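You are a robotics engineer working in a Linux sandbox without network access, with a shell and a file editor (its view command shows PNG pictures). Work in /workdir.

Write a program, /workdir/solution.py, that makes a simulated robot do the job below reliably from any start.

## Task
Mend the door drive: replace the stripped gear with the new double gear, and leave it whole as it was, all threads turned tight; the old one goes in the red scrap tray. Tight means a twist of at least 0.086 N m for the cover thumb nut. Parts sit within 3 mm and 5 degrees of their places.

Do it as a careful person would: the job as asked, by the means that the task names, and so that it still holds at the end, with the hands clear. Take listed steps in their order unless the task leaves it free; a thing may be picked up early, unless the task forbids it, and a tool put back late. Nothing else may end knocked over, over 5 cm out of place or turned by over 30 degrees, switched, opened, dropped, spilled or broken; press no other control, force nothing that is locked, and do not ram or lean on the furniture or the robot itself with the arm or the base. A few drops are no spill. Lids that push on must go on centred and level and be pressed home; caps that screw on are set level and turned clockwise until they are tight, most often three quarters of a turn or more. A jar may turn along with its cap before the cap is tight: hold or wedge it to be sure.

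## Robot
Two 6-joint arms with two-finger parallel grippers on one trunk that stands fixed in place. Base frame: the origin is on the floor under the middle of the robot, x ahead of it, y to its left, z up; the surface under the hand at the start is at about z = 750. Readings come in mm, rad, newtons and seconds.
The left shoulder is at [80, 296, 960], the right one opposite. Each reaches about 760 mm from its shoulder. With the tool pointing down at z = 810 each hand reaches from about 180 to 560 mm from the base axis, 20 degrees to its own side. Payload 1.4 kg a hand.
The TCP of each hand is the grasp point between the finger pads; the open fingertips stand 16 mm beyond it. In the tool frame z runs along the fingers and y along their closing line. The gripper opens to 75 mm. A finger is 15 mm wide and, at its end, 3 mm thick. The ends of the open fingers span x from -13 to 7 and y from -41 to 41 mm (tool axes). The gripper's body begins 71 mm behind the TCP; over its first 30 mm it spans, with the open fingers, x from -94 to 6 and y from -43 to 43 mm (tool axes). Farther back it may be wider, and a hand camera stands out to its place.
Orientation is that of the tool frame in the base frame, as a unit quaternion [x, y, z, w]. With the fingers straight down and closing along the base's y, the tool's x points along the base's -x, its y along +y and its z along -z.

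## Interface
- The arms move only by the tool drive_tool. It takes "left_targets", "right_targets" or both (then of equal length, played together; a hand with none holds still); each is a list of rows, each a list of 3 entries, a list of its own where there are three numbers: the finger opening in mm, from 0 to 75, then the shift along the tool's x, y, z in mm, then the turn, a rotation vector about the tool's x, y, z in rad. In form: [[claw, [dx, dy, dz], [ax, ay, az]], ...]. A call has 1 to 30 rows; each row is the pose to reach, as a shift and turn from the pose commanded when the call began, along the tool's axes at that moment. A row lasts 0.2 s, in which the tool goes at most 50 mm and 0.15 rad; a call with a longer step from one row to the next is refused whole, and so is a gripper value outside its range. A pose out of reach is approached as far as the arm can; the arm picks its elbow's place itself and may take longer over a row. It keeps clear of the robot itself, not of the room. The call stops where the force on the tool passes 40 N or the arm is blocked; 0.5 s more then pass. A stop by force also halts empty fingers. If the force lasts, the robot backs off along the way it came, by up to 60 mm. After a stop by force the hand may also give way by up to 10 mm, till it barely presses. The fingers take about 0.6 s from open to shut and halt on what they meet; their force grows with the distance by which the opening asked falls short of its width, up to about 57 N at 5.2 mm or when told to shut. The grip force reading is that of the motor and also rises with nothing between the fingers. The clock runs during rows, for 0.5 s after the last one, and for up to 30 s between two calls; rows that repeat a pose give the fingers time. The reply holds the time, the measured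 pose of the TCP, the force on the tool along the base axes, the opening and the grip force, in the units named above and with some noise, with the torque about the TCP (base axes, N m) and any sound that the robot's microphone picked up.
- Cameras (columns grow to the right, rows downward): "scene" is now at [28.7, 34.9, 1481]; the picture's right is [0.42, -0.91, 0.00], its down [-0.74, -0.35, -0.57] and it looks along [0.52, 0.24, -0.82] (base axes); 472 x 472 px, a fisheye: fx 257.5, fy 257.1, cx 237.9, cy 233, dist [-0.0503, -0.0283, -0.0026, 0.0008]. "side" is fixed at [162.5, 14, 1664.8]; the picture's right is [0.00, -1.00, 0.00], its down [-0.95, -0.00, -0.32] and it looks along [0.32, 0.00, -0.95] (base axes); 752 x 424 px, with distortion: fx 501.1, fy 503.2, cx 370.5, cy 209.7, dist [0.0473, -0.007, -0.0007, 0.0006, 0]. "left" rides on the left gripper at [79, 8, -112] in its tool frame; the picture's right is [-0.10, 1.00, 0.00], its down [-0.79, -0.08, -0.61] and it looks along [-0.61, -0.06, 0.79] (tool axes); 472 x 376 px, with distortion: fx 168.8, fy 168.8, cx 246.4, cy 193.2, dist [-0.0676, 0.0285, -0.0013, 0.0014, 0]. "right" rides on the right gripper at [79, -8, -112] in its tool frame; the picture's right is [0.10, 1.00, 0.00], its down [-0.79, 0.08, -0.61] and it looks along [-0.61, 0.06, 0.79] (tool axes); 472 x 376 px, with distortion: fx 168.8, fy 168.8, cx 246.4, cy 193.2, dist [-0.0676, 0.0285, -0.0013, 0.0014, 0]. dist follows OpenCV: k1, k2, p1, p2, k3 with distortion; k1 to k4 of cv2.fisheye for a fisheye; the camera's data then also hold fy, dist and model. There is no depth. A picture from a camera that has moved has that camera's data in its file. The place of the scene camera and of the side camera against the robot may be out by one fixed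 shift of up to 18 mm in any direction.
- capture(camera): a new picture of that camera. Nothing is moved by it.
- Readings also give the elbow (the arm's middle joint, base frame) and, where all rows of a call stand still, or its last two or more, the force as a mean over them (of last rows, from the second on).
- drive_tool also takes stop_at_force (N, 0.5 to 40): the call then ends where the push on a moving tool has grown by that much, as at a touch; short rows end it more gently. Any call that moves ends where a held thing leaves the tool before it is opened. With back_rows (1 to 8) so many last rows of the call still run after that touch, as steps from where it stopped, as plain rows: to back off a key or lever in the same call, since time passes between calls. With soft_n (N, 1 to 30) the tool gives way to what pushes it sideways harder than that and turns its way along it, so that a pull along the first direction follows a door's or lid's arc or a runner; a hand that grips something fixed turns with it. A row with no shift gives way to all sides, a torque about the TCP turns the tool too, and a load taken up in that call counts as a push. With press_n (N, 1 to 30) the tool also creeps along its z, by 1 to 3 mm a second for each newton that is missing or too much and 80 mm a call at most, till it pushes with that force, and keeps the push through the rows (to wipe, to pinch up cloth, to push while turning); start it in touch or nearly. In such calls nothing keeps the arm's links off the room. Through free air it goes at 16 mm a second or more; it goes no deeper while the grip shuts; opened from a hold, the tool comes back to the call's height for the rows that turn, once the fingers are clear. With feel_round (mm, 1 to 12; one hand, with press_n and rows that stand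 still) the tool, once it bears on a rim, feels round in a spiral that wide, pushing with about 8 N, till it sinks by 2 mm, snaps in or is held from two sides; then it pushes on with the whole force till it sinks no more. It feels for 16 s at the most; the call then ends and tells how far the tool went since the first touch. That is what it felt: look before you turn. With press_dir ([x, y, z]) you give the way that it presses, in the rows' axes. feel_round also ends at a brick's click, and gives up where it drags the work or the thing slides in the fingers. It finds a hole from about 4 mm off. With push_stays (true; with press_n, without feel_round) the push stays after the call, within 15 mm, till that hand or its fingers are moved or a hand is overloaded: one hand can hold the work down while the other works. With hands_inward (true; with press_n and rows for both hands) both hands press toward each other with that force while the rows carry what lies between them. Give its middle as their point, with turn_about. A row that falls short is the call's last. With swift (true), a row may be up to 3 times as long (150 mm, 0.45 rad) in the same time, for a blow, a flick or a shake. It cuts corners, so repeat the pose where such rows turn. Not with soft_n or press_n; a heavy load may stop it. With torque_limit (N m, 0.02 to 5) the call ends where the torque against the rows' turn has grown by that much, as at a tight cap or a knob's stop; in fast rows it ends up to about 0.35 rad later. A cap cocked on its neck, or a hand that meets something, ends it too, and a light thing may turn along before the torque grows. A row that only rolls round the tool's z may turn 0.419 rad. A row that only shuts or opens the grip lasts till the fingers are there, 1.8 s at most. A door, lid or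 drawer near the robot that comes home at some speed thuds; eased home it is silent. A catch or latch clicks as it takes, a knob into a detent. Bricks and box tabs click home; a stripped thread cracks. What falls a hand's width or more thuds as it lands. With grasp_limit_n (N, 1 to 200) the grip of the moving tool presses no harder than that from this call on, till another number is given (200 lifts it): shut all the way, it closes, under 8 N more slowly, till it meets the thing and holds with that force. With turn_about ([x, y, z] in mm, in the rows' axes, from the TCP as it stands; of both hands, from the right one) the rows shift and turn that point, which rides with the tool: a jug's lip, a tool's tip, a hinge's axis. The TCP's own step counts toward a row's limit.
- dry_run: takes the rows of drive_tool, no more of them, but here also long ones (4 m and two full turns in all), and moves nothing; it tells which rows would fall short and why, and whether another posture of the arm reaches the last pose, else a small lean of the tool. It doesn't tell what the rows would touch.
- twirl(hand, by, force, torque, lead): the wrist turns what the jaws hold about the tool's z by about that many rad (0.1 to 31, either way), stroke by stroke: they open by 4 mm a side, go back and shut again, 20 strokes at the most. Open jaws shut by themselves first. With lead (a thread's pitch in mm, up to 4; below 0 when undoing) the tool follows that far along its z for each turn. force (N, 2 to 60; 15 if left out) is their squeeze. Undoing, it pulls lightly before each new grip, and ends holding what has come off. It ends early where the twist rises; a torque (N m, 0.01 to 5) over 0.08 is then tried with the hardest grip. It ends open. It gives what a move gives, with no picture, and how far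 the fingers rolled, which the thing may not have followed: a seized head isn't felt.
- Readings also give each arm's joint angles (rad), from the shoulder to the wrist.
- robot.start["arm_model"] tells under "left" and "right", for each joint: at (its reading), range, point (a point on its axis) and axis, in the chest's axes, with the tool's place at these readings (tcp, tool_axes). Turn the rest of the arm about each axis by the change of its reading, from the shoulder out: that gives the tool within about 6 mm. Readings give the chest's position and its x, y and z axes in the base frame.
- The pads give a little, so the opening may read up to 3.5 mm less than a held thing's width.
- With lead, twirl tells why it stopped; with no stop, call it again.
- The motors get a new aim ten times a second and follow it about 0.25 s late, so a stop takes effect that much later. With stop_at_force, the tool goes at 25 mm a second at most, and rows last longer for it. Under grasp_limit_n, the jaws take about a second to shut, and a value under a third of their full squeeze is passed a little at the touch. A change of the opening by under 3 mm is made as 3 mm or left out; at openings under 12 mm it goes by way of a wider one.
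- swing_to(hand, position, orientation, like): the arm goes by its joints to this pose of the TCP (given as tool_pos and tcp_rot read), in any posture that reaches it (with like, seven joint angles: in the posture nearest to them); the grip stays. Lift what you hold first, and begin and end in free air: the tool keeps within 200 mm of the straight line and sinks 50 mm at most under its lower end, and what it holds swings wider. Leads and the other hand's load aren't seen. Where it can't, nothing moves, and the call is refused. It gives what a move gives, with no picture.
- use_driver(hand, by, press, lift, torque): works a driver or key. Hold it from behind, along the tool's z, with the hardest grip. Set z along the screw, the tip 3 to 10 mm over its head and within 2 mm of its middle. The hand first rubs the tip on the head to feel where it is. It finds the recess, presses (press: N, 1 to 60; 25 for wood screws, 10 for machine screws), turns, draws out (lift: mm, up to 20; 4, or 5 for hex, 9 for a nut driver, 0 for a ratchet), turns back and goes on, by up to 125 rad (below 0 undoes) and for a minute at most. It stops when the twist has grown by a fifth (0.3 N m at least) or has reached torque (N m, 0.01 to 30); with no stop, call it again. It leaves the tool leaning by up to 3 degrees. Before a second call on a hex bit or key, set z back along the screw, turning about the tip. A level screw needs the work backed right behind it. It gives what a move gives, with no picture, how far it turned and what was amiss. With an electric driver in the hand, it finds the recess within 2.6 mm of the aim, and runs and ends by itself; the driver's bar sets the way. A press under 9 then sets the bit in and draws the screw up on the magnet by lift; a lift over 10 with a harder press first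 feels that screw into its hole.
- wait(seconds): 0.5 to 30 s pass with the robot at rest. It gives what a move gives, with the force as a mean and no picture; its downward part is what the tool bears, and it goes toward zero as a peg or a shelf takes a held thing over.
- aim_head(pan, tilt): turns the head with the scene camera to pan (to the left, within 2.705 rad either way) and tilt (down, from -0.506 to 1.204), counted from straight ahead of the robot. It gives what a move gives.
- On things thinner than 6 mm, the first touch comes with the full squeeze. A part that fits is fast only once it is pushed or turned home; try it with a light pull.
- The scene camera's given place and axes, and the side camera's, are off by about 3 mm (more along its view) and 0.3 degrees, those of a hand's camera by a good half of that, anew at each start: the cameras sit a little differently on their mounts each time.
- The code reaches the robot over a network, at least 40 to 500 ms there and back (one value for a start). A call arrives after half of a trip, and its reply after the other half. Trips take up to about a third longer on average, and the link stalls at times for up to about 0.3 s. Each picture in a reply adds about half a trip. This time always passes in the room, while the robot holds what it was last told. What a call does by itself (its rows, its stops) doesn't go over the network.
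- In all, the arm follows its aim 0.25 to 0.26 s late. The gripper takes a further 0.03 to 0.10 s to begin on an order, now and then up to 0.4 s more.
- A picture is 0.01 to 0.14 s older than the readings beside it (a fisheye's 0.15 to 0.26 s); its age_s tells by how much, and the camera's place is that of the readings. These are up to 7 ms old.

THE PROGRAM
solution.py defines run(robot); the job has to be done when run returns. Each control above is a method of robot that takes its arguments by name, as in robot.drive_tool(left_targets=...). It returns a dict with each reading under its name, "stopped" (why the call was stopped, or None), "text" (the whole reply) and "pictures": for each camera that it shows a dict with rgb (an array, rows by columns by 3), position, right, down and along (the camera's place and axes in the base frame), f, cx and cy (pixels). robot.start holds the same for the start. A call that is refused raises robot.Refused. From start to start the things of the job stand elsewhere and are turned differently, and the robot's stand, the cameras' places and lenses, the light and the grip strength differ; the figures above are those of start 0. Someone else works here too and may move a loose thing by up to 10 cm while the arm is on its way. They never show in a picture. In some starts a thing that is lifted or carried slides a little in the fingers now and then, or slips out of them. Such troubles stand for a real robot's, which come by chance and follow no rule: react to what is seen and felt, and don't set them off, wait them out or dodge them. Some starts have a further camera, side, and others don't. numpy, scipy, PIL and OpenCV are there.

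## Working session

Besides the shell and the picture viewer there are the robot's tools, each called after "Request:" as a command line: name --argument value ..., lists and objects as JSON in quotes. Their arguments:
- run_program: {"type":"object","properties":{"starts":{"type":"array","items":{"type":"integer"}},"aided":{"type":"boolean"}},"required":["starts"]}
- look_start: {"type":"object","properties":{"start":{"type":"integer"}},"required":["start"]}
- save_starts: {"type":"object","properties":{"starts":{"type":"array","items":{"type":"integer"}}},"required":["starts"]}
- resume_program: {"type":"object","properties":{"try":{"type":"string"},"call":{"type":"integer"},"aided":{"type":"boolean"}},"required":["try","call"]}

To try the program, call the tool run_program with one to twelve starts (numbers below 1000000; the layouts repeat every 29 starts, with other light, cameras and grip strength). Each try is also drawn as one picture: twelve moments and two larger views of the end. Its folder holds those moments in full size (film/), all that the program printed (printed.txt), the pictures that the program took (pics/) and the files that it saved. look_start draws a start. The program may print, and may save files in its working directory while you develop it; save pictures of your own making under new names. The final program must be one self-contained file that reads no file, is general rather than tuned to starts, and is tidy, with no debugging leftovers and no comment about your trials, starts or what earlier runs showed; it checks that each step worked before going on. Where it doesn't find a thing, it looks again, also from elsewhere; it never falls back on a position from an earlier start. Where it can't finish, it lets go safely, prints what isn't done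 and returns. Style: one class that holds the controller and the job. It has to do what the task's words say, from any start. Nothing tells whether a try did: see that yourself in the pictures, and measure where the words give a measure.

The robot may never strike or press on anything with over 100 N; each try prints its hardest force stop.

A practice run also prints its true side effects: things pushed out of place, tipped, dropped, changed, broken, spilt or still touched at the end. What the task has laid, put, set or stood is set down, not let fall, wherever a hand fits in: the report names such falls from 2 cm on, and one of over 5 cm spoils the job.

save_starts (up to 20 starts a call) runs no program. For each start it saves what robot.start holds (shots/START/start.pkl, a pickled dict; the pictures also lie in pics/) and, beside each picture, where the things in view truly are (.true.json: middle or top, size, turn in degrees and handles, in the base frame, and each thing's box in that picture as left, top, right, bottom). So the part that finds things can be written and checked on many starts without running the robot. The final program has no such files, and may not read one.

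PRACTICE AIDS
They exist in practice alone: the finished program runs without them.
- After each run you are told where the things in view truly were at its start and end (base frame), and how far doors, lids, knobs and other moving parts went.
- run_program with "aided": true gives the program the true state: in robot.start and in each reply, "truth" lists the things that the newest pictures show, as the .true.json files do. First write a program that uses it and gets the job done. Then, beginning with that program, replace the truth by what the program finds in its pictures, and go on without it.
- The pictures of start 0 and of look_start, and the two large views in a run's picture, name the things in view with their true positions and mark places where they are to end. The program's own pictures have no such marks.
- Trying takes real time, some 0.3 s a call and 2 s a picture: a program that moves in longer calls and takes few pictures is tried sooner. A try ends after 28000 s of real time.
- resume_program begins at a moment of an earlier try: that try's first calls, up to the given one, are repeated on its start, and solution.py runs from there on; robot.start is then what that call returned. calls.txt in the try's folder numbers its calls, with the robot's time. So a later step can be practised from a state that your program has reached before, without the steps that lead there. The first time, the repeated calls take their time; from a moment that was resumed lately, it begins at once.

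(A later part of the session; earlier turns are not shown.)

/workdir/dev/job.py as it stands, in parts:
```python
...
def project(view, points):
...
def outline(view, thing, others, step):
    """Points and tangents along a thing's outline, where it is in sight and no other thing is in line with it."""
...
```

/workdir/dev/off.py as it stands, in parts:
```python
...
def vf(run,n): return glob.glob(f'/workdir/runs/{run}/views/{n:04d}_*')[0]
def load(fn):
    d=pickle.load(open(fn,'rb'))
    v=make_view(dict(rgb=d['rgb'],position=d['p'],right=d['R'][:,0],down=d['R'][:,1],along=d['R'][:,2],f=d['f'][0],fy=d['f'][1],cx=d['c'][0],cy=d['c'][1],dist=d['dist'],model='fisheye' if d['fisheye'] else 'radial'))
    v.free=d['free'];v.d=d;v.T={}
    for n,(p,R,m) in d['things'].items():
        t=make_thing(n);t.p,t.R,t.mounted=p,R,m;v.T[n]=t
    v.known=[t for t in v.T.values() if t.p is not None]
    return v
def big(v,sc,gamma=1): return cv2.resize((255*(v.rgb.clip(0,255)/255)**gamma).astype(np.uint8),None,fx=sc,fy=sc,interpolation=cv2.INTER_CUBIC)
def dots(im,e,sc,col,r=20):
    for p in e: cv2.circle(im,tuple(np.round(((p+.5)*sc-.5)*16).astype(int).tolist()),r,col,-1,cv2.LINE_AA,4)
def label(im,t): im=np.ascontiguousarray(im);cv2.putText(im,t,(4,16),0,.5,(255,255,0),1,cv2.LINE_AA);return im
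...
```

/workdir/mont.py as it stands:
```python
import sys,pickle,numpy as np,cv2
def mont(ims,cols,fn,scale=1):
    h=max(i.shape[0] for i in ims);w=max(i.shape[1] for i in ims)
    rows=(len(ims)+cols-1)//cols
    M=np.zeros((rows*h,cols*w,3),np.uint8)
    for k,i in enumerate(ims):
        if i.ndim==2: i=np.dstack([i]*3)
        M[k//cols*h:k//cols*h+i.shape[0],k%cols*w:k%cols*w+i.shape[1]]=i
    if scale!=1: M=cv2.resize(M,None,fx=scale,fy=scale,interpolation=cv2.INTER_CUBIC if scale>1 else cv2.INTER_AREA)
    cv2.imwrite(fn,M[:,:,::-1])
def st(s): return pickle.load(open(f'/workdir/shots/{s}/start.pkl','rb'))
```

View /workdir/v/a.png

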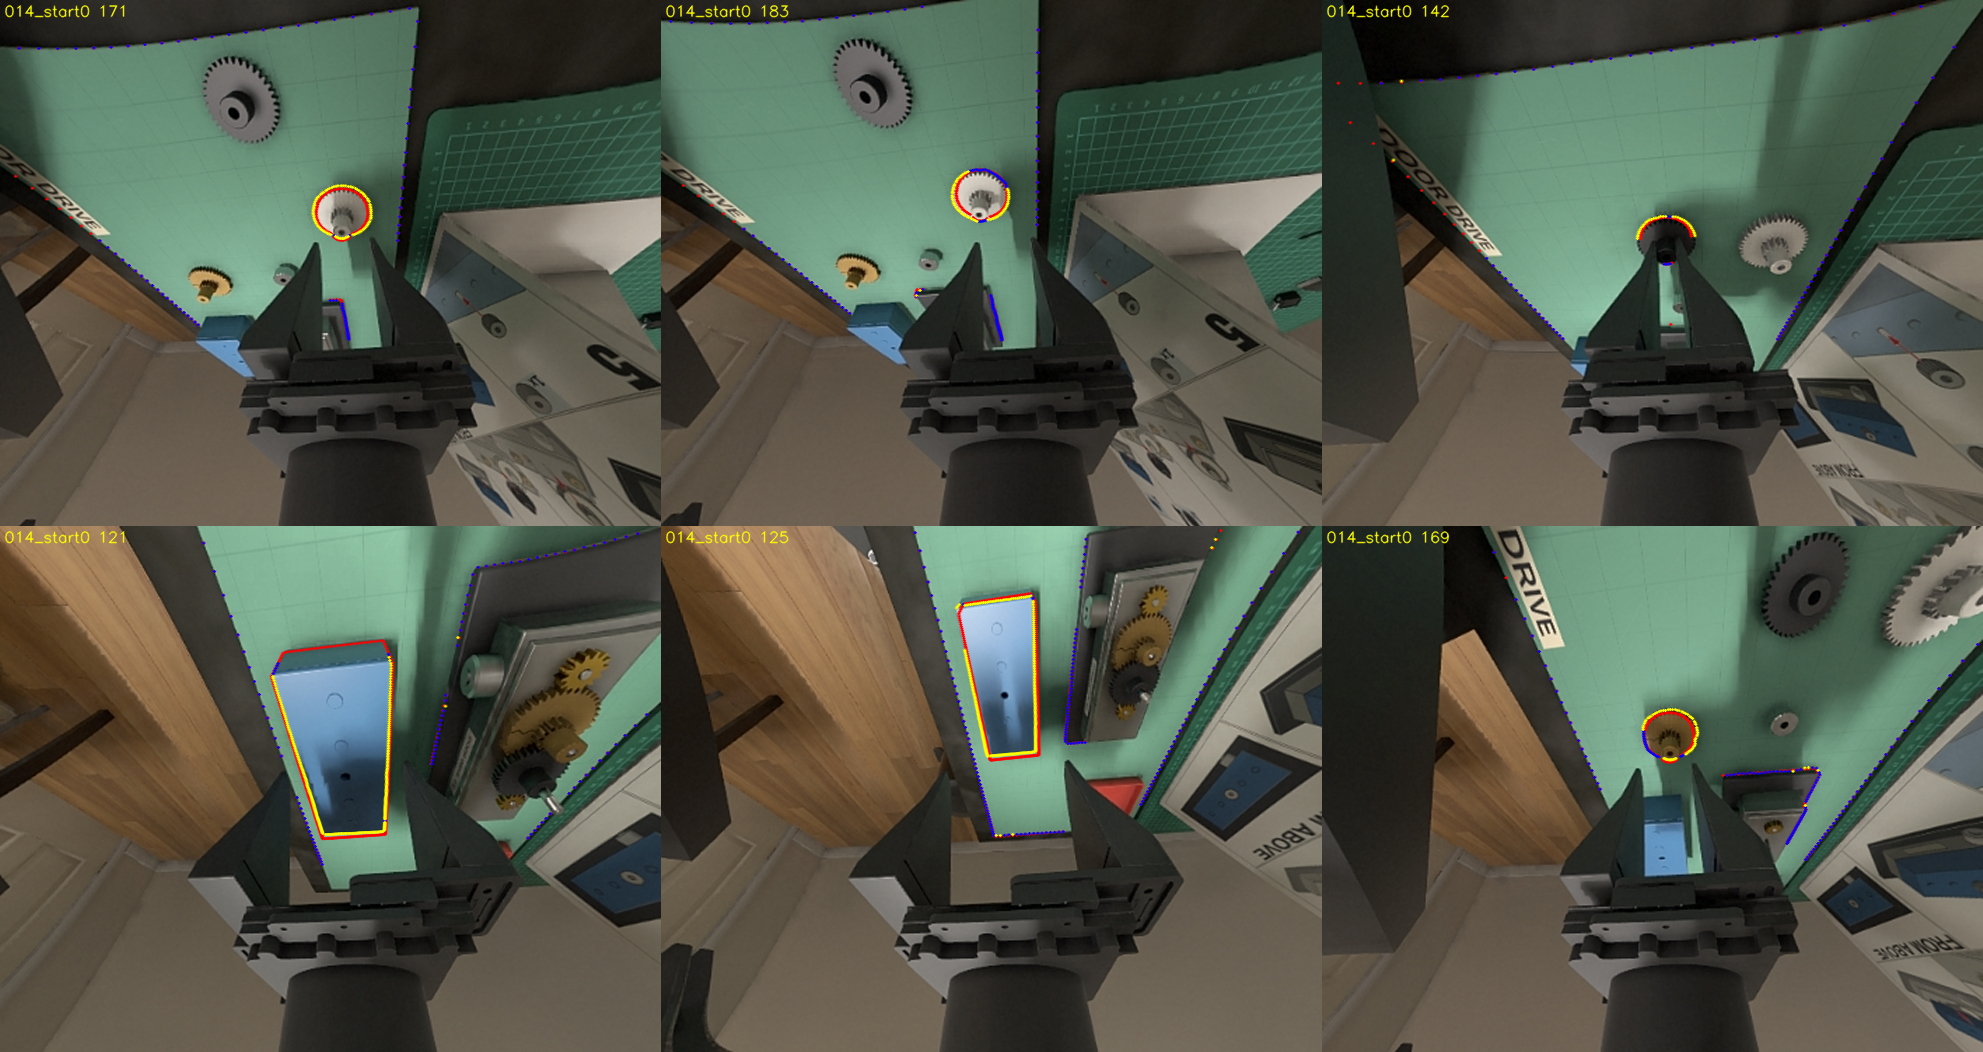

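```bash
cd /workdir/dev; cat > t1.py <<'E'
from off import *
ims=[]
for run,n,ex,sh in (('014_start0',171,'new gear',0),('014_start0',149,'output gear',0),('014_start0',169,'old gear',0),('014_start0',142,'output gear',0),('014_start1',0,'nut',0),('014_start5',0,'new gear',0),('014_start5',0,'output gear',0),('014_start22',0,'new gear',0)):
    if n: v=load(vf(run,n))
    else:
        for fn in sorted(glob.glob(f'/workdir/runs/{run}/views/*')):
            d=pickle.load(open(fn,'rb'))
            if (ex=='nut' and 'lay_aside' in fn) or ('grasp' in fn or run=='014_start22' and 'close' in fn) and d['truth'][ex][0][2]<3 and np.linalg.norm(d['truth'][ex][0][:2]-d['p'][:2])<130: break
        v=load(fn);n=fn[-18:]
    u=project(v,v.T[ex].p+[0,0,8]).round().astype(int);im=big(v,6,.6)
    dots(im,project(v,outline(v,v.T[ex],[],3)[:,0]),6,(255,0,0),14)
    ims.append(label(im[(u[1]-36)*6:(u[1]+36)*6,(u[0]-36)*6:(u[0]+36)*6],f'{run} {n}'))
mont(ims,4,'/workdir/v/a.png')
E
python t1.py
```

```text
(no output)
```

View /workdir/v/a.png

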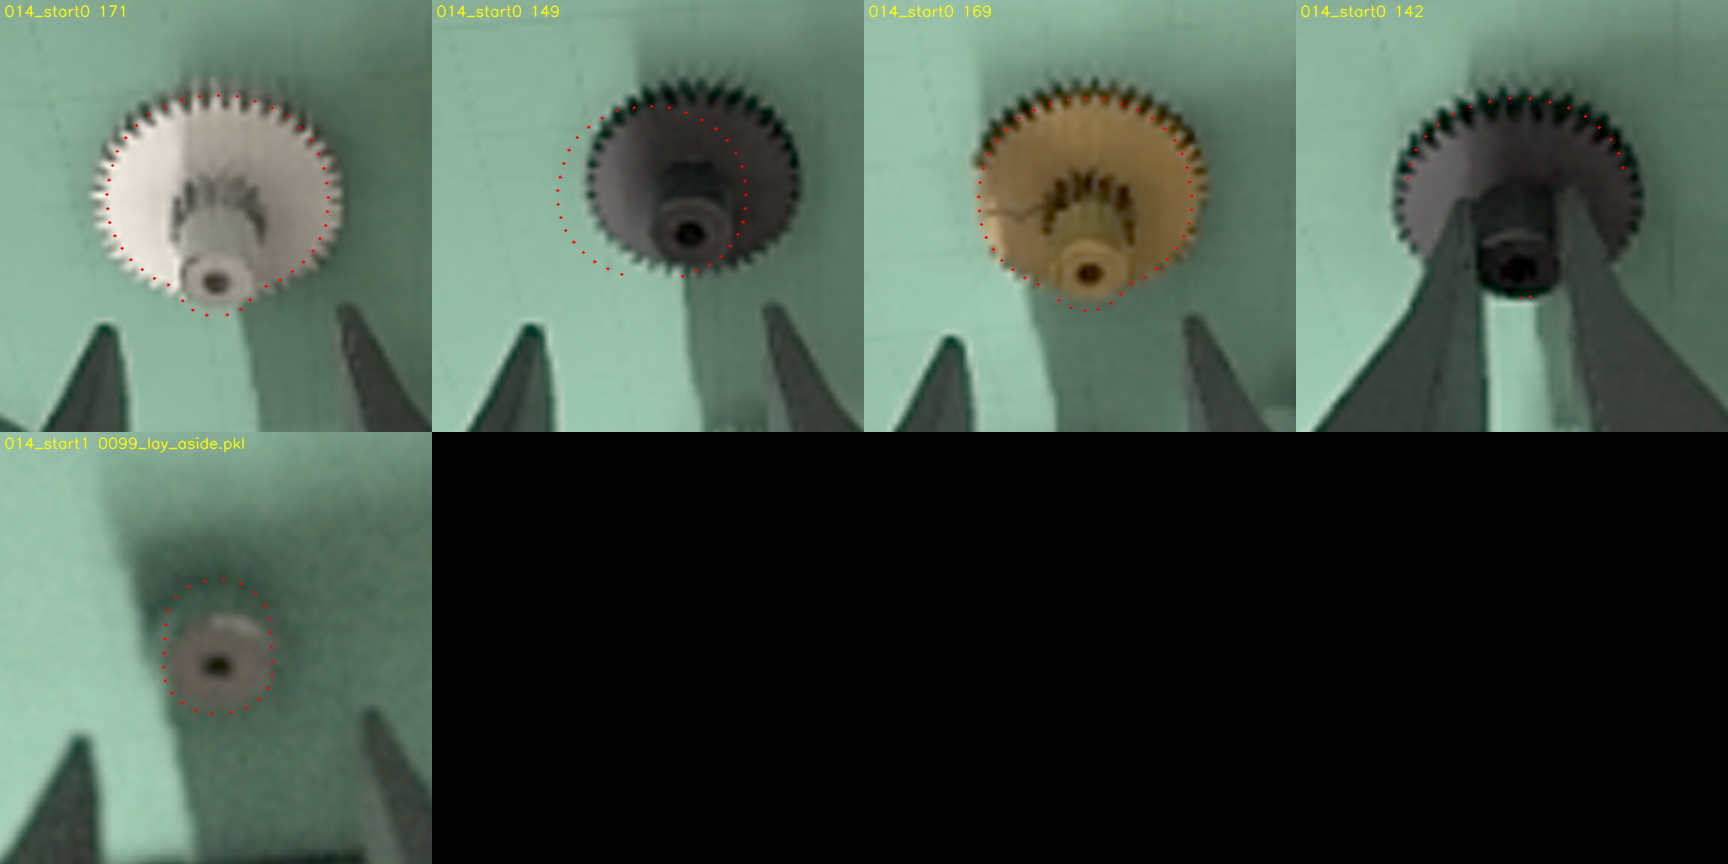

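```bash
cd /workdir; cat > dev/pk.py <<'E'
import re,sys,numpy as np
def nums(s): return np.array([float(x) for x in s.split()])
for run in sys.argv[1:]:
    print('==',run);o='';last=None
    for l in open(f'/workdir/runs/{run}/log.txt'):
        m=re.match(r'(\d+) \d+s (\w+) .*\| ([a-z ]+) est \[(.*?)\] \S+ true \[(.*?)\] (\S+) tilt (\S+).*\| D \[(.*?)\] \S+ \[(.*?)\]',l)
        if l.startswith(('=====','   STOP')) and o: print(o);o=''
        if l.startswith('   STOP'): print(l[:120].rstrip())
        if not m or m[2] not in('thread_on','work_home'): 
            if m and o and last: o+=' /'+m[2];last=None
            continue
        e,t,D,Dt=nums(m[4]),nums(m[5]),nums(m[8]),nums(m[9]);sx=-25*(m[3]=='new gear')
        if not o: o=m[3][:3]+':'
        last=m[2];o+=' %s%s(%.1f %.1f %.0f|%.1f %.1f %.0f%s)'%('' if m[2]=='thread_on' else 'w',m[1] if len(o)<6 else '',e[0]-D[0]-sx,e[1]-D[1],e[2],t[0]-Dt[0]-sx,t[1]-Dt[1],t[2],' t'+m[7] if int(m[7])>1 else '')
    print(o)
E
python dev/pk.py 014_start{1,5,9,10,28,3} | cut -c1-1100
```

```text
== 014_start1
new: 175(-0.4 -2.6 85|3.8 1.4 78) (-1.3 -0.4 69|3.8 2.8 62 t2) (-1.1 2.1 68|3.1 5.0 62 t2) (-0.9 2.1 68|3.8 4.2 62 t2) (-1.1 1.6 68|3.8 4.2 62 t2) (-1.2 0.8 68|3.1 3.5 62 t2) (-1.2 0.6 68|3.8 2.8 62 t2) (-1.1 0.7 68|3.8 2.8 62 t2) (-1.1 0.1 68|3.8 2.8 62 t2) (-0.9 -1.6 67|3.8 1.4 62 t3) (-0.8 -1.6 67|4.5 0.7 62 t3) (-0.9 -1.5 67|3.8 1.4 62 t3) (-0.9 -1.3 67|3.8 1.4 62 t3) (-1.0 -0.3 67|4.5 2.1 62 t4) (-1.1 0.3 67|3.8 2.8 62 t4) (-1.0 0.5 67|3.8 2.8 62 t4) /set_down (0.9 -0.2 84|3.1 -0.7 84) (-1.4 -0.2 68|0.2 -0.7 68) (1.5 1.3 62|3.1 0.7 62) (-2.5 0.4 56|-0.5 0.0 56) w(0.0 0.1 46|-0.5 0.0 46) w(-0.1 0.3 36|-0.5 0.0 36)
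out: 277(-1.2 -2.2 98|-1.4 0.0 98) (-2.1 -1.1 83|-2.1 0.7 83) (-0.9 3.7 76|-0.7 5.0 76) (-1.3 0.2 75|-1.4 1.4 76) (1.4 0.4 75|0.7 2.1 76) (1.2 0.1 75|0.7 2.1 76) (-0.2 -0.4 75|0.0 1.4 76) (-0.4 -1.7 73|0.0 0.0 74 t2) w(0.2 0.3 53|0.0 0.0 54 t2) w(0.2 0.3 42|0.0 0.0 43 t2)

== 014_start5
new: 181(0.2 -2.5 84|3.1 -0.7 82) (-0.2 -0.4 69|3.8 1.4 66 t2) (-1.6 4.0 64|2.4 5.7 62 t2) (0.1 1.5 68|3.8 2.8 66 t2) (-0.2 1.0 64|3.1 2.1 62 t2) (0.0 -0.7 68|3.1 0.7 66 t2) (-0.3 -1.1 68|3.1 0.7 66 t3) (-0.9 -0.9 68|3.1 0.7 66 t4) (-1.3 -0.9 67|3.1 0.7 66 t5) (-1.6 -0.9 67|3.1 0.7 66 t6) (-2.2 -0.8 66|2.4 1.4 64 t7) (-2.5 -1.1 66|2.4 0.0 64 t8) (-2.8 -1.1 66|1.7 0.7 64 t9) (-3.4 -1.0 65|1.7 0.7 64 t10) (-4.0 -0.5 65|2.4 1.4 64 t11) (-3.5 -0.6 73|2.4 1.4 72 t11) /set_down (-0.8 -1.1 83|1.0 1.4 84) (0.1 -1.0 70|1.7 2.1 70) (0.5 1.2 61|1.7 3.5 62) (-2.5 0.6 61|-0.5 2.8 62) (-2.5 0.5 61|-0.5 2.8 62) (1.6 1.7 61|3.1 3.5 62) (1.6 1.6 61|3.1 3.5 62) (1.4 0.3 61|2.4 2.8 62) (1.4 0.3 61|2.4 2.8 62) (1.3 -0.3 61|3.1 2.1 62 t2) (1.3 -0.4 61|3.1 2.1 62 t2) (-1.7 -1.4 56|0.3 0.7 58 t2) w(0.1 0.3 46|0.3 0.7 48 t2) w(-0.1 0.1 35|0.3 0.7 36 t2)
out: 275(-1.2 -5.6 98|0.7 -3.5 96) (-1.9 -0.1 81|0.7 2.1 79) (-3.4 4.5 78|-1.4 7.1 76) (2.4 -0.4 78|4.2 1.4 76) (-2.0 -1.4 70|-0.7 0.7 67) w(0.3 0.1 67|0.0 0.0 60) w(-0.4 0.3 45|0.0 0.0 43) w(-0.1 0.4 45|0.0 0.0 43) w(0.2 0.3 45|0.7 0.7 43) w(0.2 0.3 45|0.7 0.7 43) w(0.2 0.3 45|0.7 0.7 43) w(0.3 0.2 45|0.0 0.0 43) w(0.0 0.3 44|0.0 0.0 43)

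== 014_start9
new: 181(-2.1 -2.3 82|0.9 0.0 80) (-1.7 0.4 69|1.7 3.5 68) (-1.4 2.3 64|1.7 4.9 62) (-0.4 2.2 64|3.1 4.9 62) (1.0 -0.1 64|3.8 2.8 62) (1.1 -0.4 64|4.5 2.1 62) (-1.1 -1.2 64|2.4 1.4 62) (-2.6 -0.1 64|0.9 2.8 62) (1.1 0.6 64|4.5 3.5 62) (0.3 0.0 64|3.8 2.8 62) (-3.0 -2.1 56|0.2 0.7 54 t2) w(-0.1 0.1 46|0.2 0.7 44) w(-0.2 0.1 38|0.2 0.7 36) w(0.2 -0.1 38|0.9 0.0 36) w(0.4 0.0 38|0.9 0.0 36) w(0.1 0.4 38|-0.5 0.0 36) w(0.1 0.4 38|-0.5 0.0 36) w(0.0 0.4 38|-0.5 0.0 36) w(0.3 0.2 38|0.2 -0.7 36)
out: 232(-1.4 -0.3 98|-2.1 3.5 99) (-1.7 -1.1 82|-2.1 2.1 82) (0.1 0.1 75|0.0 2.8 76) (-0.9 0.3 75|-1.4 2.8 76) (-0.5 0.4 75|-1.4 2.8 76) (-0.3 0.5 75|-1.4 2.8 76) (-0.2 0.5 75|-1.4 2.8 76) (-0.4 0.3 75|-1.4 2.8 76) (-0.3 0.3 75|-1.4 2.8 76) (0.6 -0.5 75|-0.7 2.1 76) (0.6 -0.5 75|-0.7 2.1 76) (-0.8 -0.8 75|-1.4 1.4 76) (-0.8 -0.8 75|-1.4 1.4 76) (1.0 -0.5 75|0.7 2.1 76) (1.0 -0.5 75|0.7 2.1 76) (1.1 -0.6 75|0.7 2.1 76) (1.1 -0.6 75|0.7 2.1 76) (-0.8 -0.9 75|-1.4 1.4 76) (-0.8 -0.8 75|-1.4 1.4 76) (1.7 0.7 75|0.7 3.5 76) (1.8 0.7 75|0.7 3.5 76) (1.3 2.1 75|0.7 5.0 76) (1.3 2.0 75|0.7 5.0 76) (-0.7 1.4 75|-1.4 4.2 76) (-0.7 1.4 75|-1.4 4.2 76) (0.3 1.6 75|0.0 4.2 76) (0.4 1.6 75|0.0 4.2 76) /set_down (0.2 -0.2 98|0.0 2.8 98) (-0.6 -1.1 84|-0.7 0.7 85) (0.4 -0.5 76|0.0 1.4 76) (-0.2 0.2 76|-0.7 2.1 76) (1.2 0.9 76|1.4 2.8 76) (-2.0 -0.2 76|-2.1 2.1 76) (-0.9 0.1 76|-0.7 2.1 76) (-0.3 0.2 76|-0.7 2.1 76) (0.0 1.2 76|0.0 2.8 76) (-0.7 0.7 76|-0.7 2.1 76) (-0.1 0.7 76|0.0 2.8 76) (-0.7 0.3 76|-0.7 2.1 76) (-1.1 -0.8 76|-1.4 1.4 76) (1.1 -0.4 76|1.4 1.4 76) (-0.8 -2.4 71|-0.7 -0.7 71) w(0.5

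== 014_start10
new: 184(-0.8 0.3 83|3.8 0.0 80) (-0.6 0.5 70|3.8 0.0 68) (-0.2 3.2 65|4.5 3.5 62) (-0.5 1.2 65|3.8 1.4 62) (-0.9 0.1 65|3.8 0.0 62) (-0.9 -1.3 65|3.8 -1.4 62) (-0.9 -1.2 65|3.8 -1.4 62) (-0.5 0.5 65|3.8 0.0 62) (-0.4 0.4 65|3.8 0.0 62) (-0.7 -1.0 64|3.8 -1.4 62) (-0.7 -0.9 64|3.8 -1.4 62) (-0.5 -1.0 64|3.8 -1.4 62) (-0.7 -1.1 64|3.8 -1.4 62 t2) (-0.4 0.3 64|3.8 0.0 62 t2) (-0.4 0.2 64|3.8 0.0 62 t2) (-0.3 0.4 64|4.5 0.7 62 t3) /set_down (-0.7 1.0 82|2.4 0.0 80) (-0.7 -1.6 68|2.4 -2.8 68) (0.2 -0.9 63|3.8 -1.4 62) (-0.3 1.3 63|3.1 0.7 62) (0.6 -0.2 63|3.1 -0.7 62) (0.6 0.8 63|3.8 0.0 62) (0.4 1.0 63|3.1 0.7 62) (-0.7 0.7 63|2.4 0.0 62) (-0.8 0.6 63|2.4 0.0 62) (-3.2 0.1 56|0.3 -0.7 56) w(0.1 0.2 46|0.3 -0.7 46) w(-0.2 0.7 37|-0.4 0.0 36)
out: 276(-1.0 -0.9 97|0.0 0.0 97) (-0.9 -0.4 81|0.7 -0.7 81) (-0.3 2.6 76|0.7 2.1 76) (-1.4 0.4 72|0.0 0.0 72) w(0.1 -0.5 54|0.0 0.0 54) w(-0.2 -0.2 43|0.0 0.0 43)
cov: 298(-0.4 -0.9 61|2.1 -2.1 58) (-2.9 -1.6 49|0.7 -2.1 46) (-1.8 0.6 40|1.4 0.0 37) w(0.0 0.1 40|1.4 0.0 37) w(0.0 0.2 40|0.7 0.7 37) w(0.0 0.2 40|0.7 0.7 37) w(0.1 0.1 40|0.7 0.7 37) w(0.3 -0.1 40|0.7 0.7 37) w(0.1 0.1 40|0.7 0.7 37) /draw_off (-2.6 7.8 60|-3.5 6.4 65) (-1.8 -0.3 50|-2.1 -2.1 54 t2) (-0.3 -1.2 42|-1.4 -2.8 46 t2) (-0.3 -1.2 43|-1.4 -2.8 46 t2) (0.1 1.0 40|0.0 0.0 43 t2) w(-0.4 -0.1 33|-0.7 0.7 35 t2)

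== 014_start28
   STOP 144 stopped in row 1 (left hand): the force on the tool passed its limit at 40 N (the readings are from after th
new: 177(-0.8 -2.8 83|3.1 -2.1 82) (-0.3 -0.5 68|3.8 0.0 66) (0.3 2.0 64|3.8 2.8 62 t2) (-2.4 0.3 64|1.7 0.7 62) (0.0 0.2 68|3.8 1.4 66 t2) (-0.1 0.1 68|2.4 1.4 66 t3) (-0.3 -0.3 64|3.1 0.7 62 t2) (-0.5 -0.4 68|3.1 0.7 66 t3) (-0.5 -0.2 68|2.4 1.4 66 t3) (-0.9 -0.3 67|2.4 1.4 66 t4) (-1.1 0.0 67|2.4 1.4 66 t4) (-1.3 -0.1 67|2.4 1.4 66 t5) (-1.4 -0.1 67|2.4 1.4 66 t5) (-1.6 -0.5 67|3.1 0.7 66 t5) (-1.7 -0.6 67|2.4 1.4 66 t5) (-1.8 -0.4 67|2.4 1.4 66 t5) /set_down (-1.4 -2.1 82|1.0 0.0 80) (0.1 -2.0 68|3.1 -0.7 66) (-0.2 2.4 63|2.4 4.2 62) (0.1 1.3 63|2.4 2.8 62) (-0.9 -0.7 63|1.7 0.7 62) (0.2 -0.5 63|2.4 1.4 62) (-2.6 -0.8 55|-0.5 0.0 54) w(-0.4 0.1 45|-0.5 0.0 44) w(-0.4 0.2 37|-0.5 0.0 36)
out: 261(0.3 -2.1 96|1.4 -1.4 95) (-0.3 -2.2 83|0.0 -1.4 81) (-0.1 3.2 78|0.7 3.5 76) (0.5 -1.2 78|0.7 -0.7 76) (-1.4 -0.4 70|0.0 0.0 68) w(0.2 0.1 68|0.0 0.0 67) w(1.5 0.8 44|0.0 0.0 43 t2)

== 014_start3
new: 202(-0.7 -0.8 84|2.0 1.0 84) (-0.8 -0.6 68|2.0 1.0 68) (-2.1 -1.8 63|1.0 -1.0 62) (1.0 2.6 68|4.0 4.0 66) (0.2 0.9 63|3.0 2.0 62) (0.2 -0.2 68|3.0 1.0 66) (0.1 0.7 67|3.0 2.0 66 t2) (-0.1 0.9 67|3.0 2.0 66 t3) (-0.6 0.5 66|3.0 2.0 66 t4) (-0.8 -0.9 63|3.0 0.0 62 t3) (-1.2 -0.8 66|3.0 0.0 66 t5) (-1.2 -1.2 66|3.0 0.0 66 t6) (-1.7 -1.0 65|2.0 0.0 64 t6) (-1.7 -1.1 65|2.0 0.0 64 t7) (-1.8 -1.5 65|2.0 0.0 64 t7) (-2.1 -1.5 65|2.0 0.0 64 t7) /set_down (-1.8 -1.1 82|1.0 0.0 82) (-0.6 -1.3 69|3.0 -1.0 68) (-0.3 -0.9 63|3.0 0.0 62) (0.5 1.4 63|4.0 2.0 62) (-0.2 1.0 63|3.0 1.0 62) (-0.9 -0.4 63|2.0 0.0 62) (-0.4 0.4 63|3.0 1.0 62) (0.0 -0.3 63|3.0 0.0 62) (0.4 0.3 68|4.0 1.0 66) (-0.3 -0.8 67|3.0 -1.0 66 t2) (-0.4 -0.8 67|3.0 -1.0 66 t3) (-0.5 0.0 67|3.0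 0.0 66 t4) (-0.8 0.5 66|3.0 0.0 66 t6) (-1.0 -1.3 66|3.0 -2.0 64 t6) (-1.1 -1.9 65|3.0 -2.0 64 t7) (-1.3 -1.8 65|2.0 -2.0 64 t8) /set_down
```

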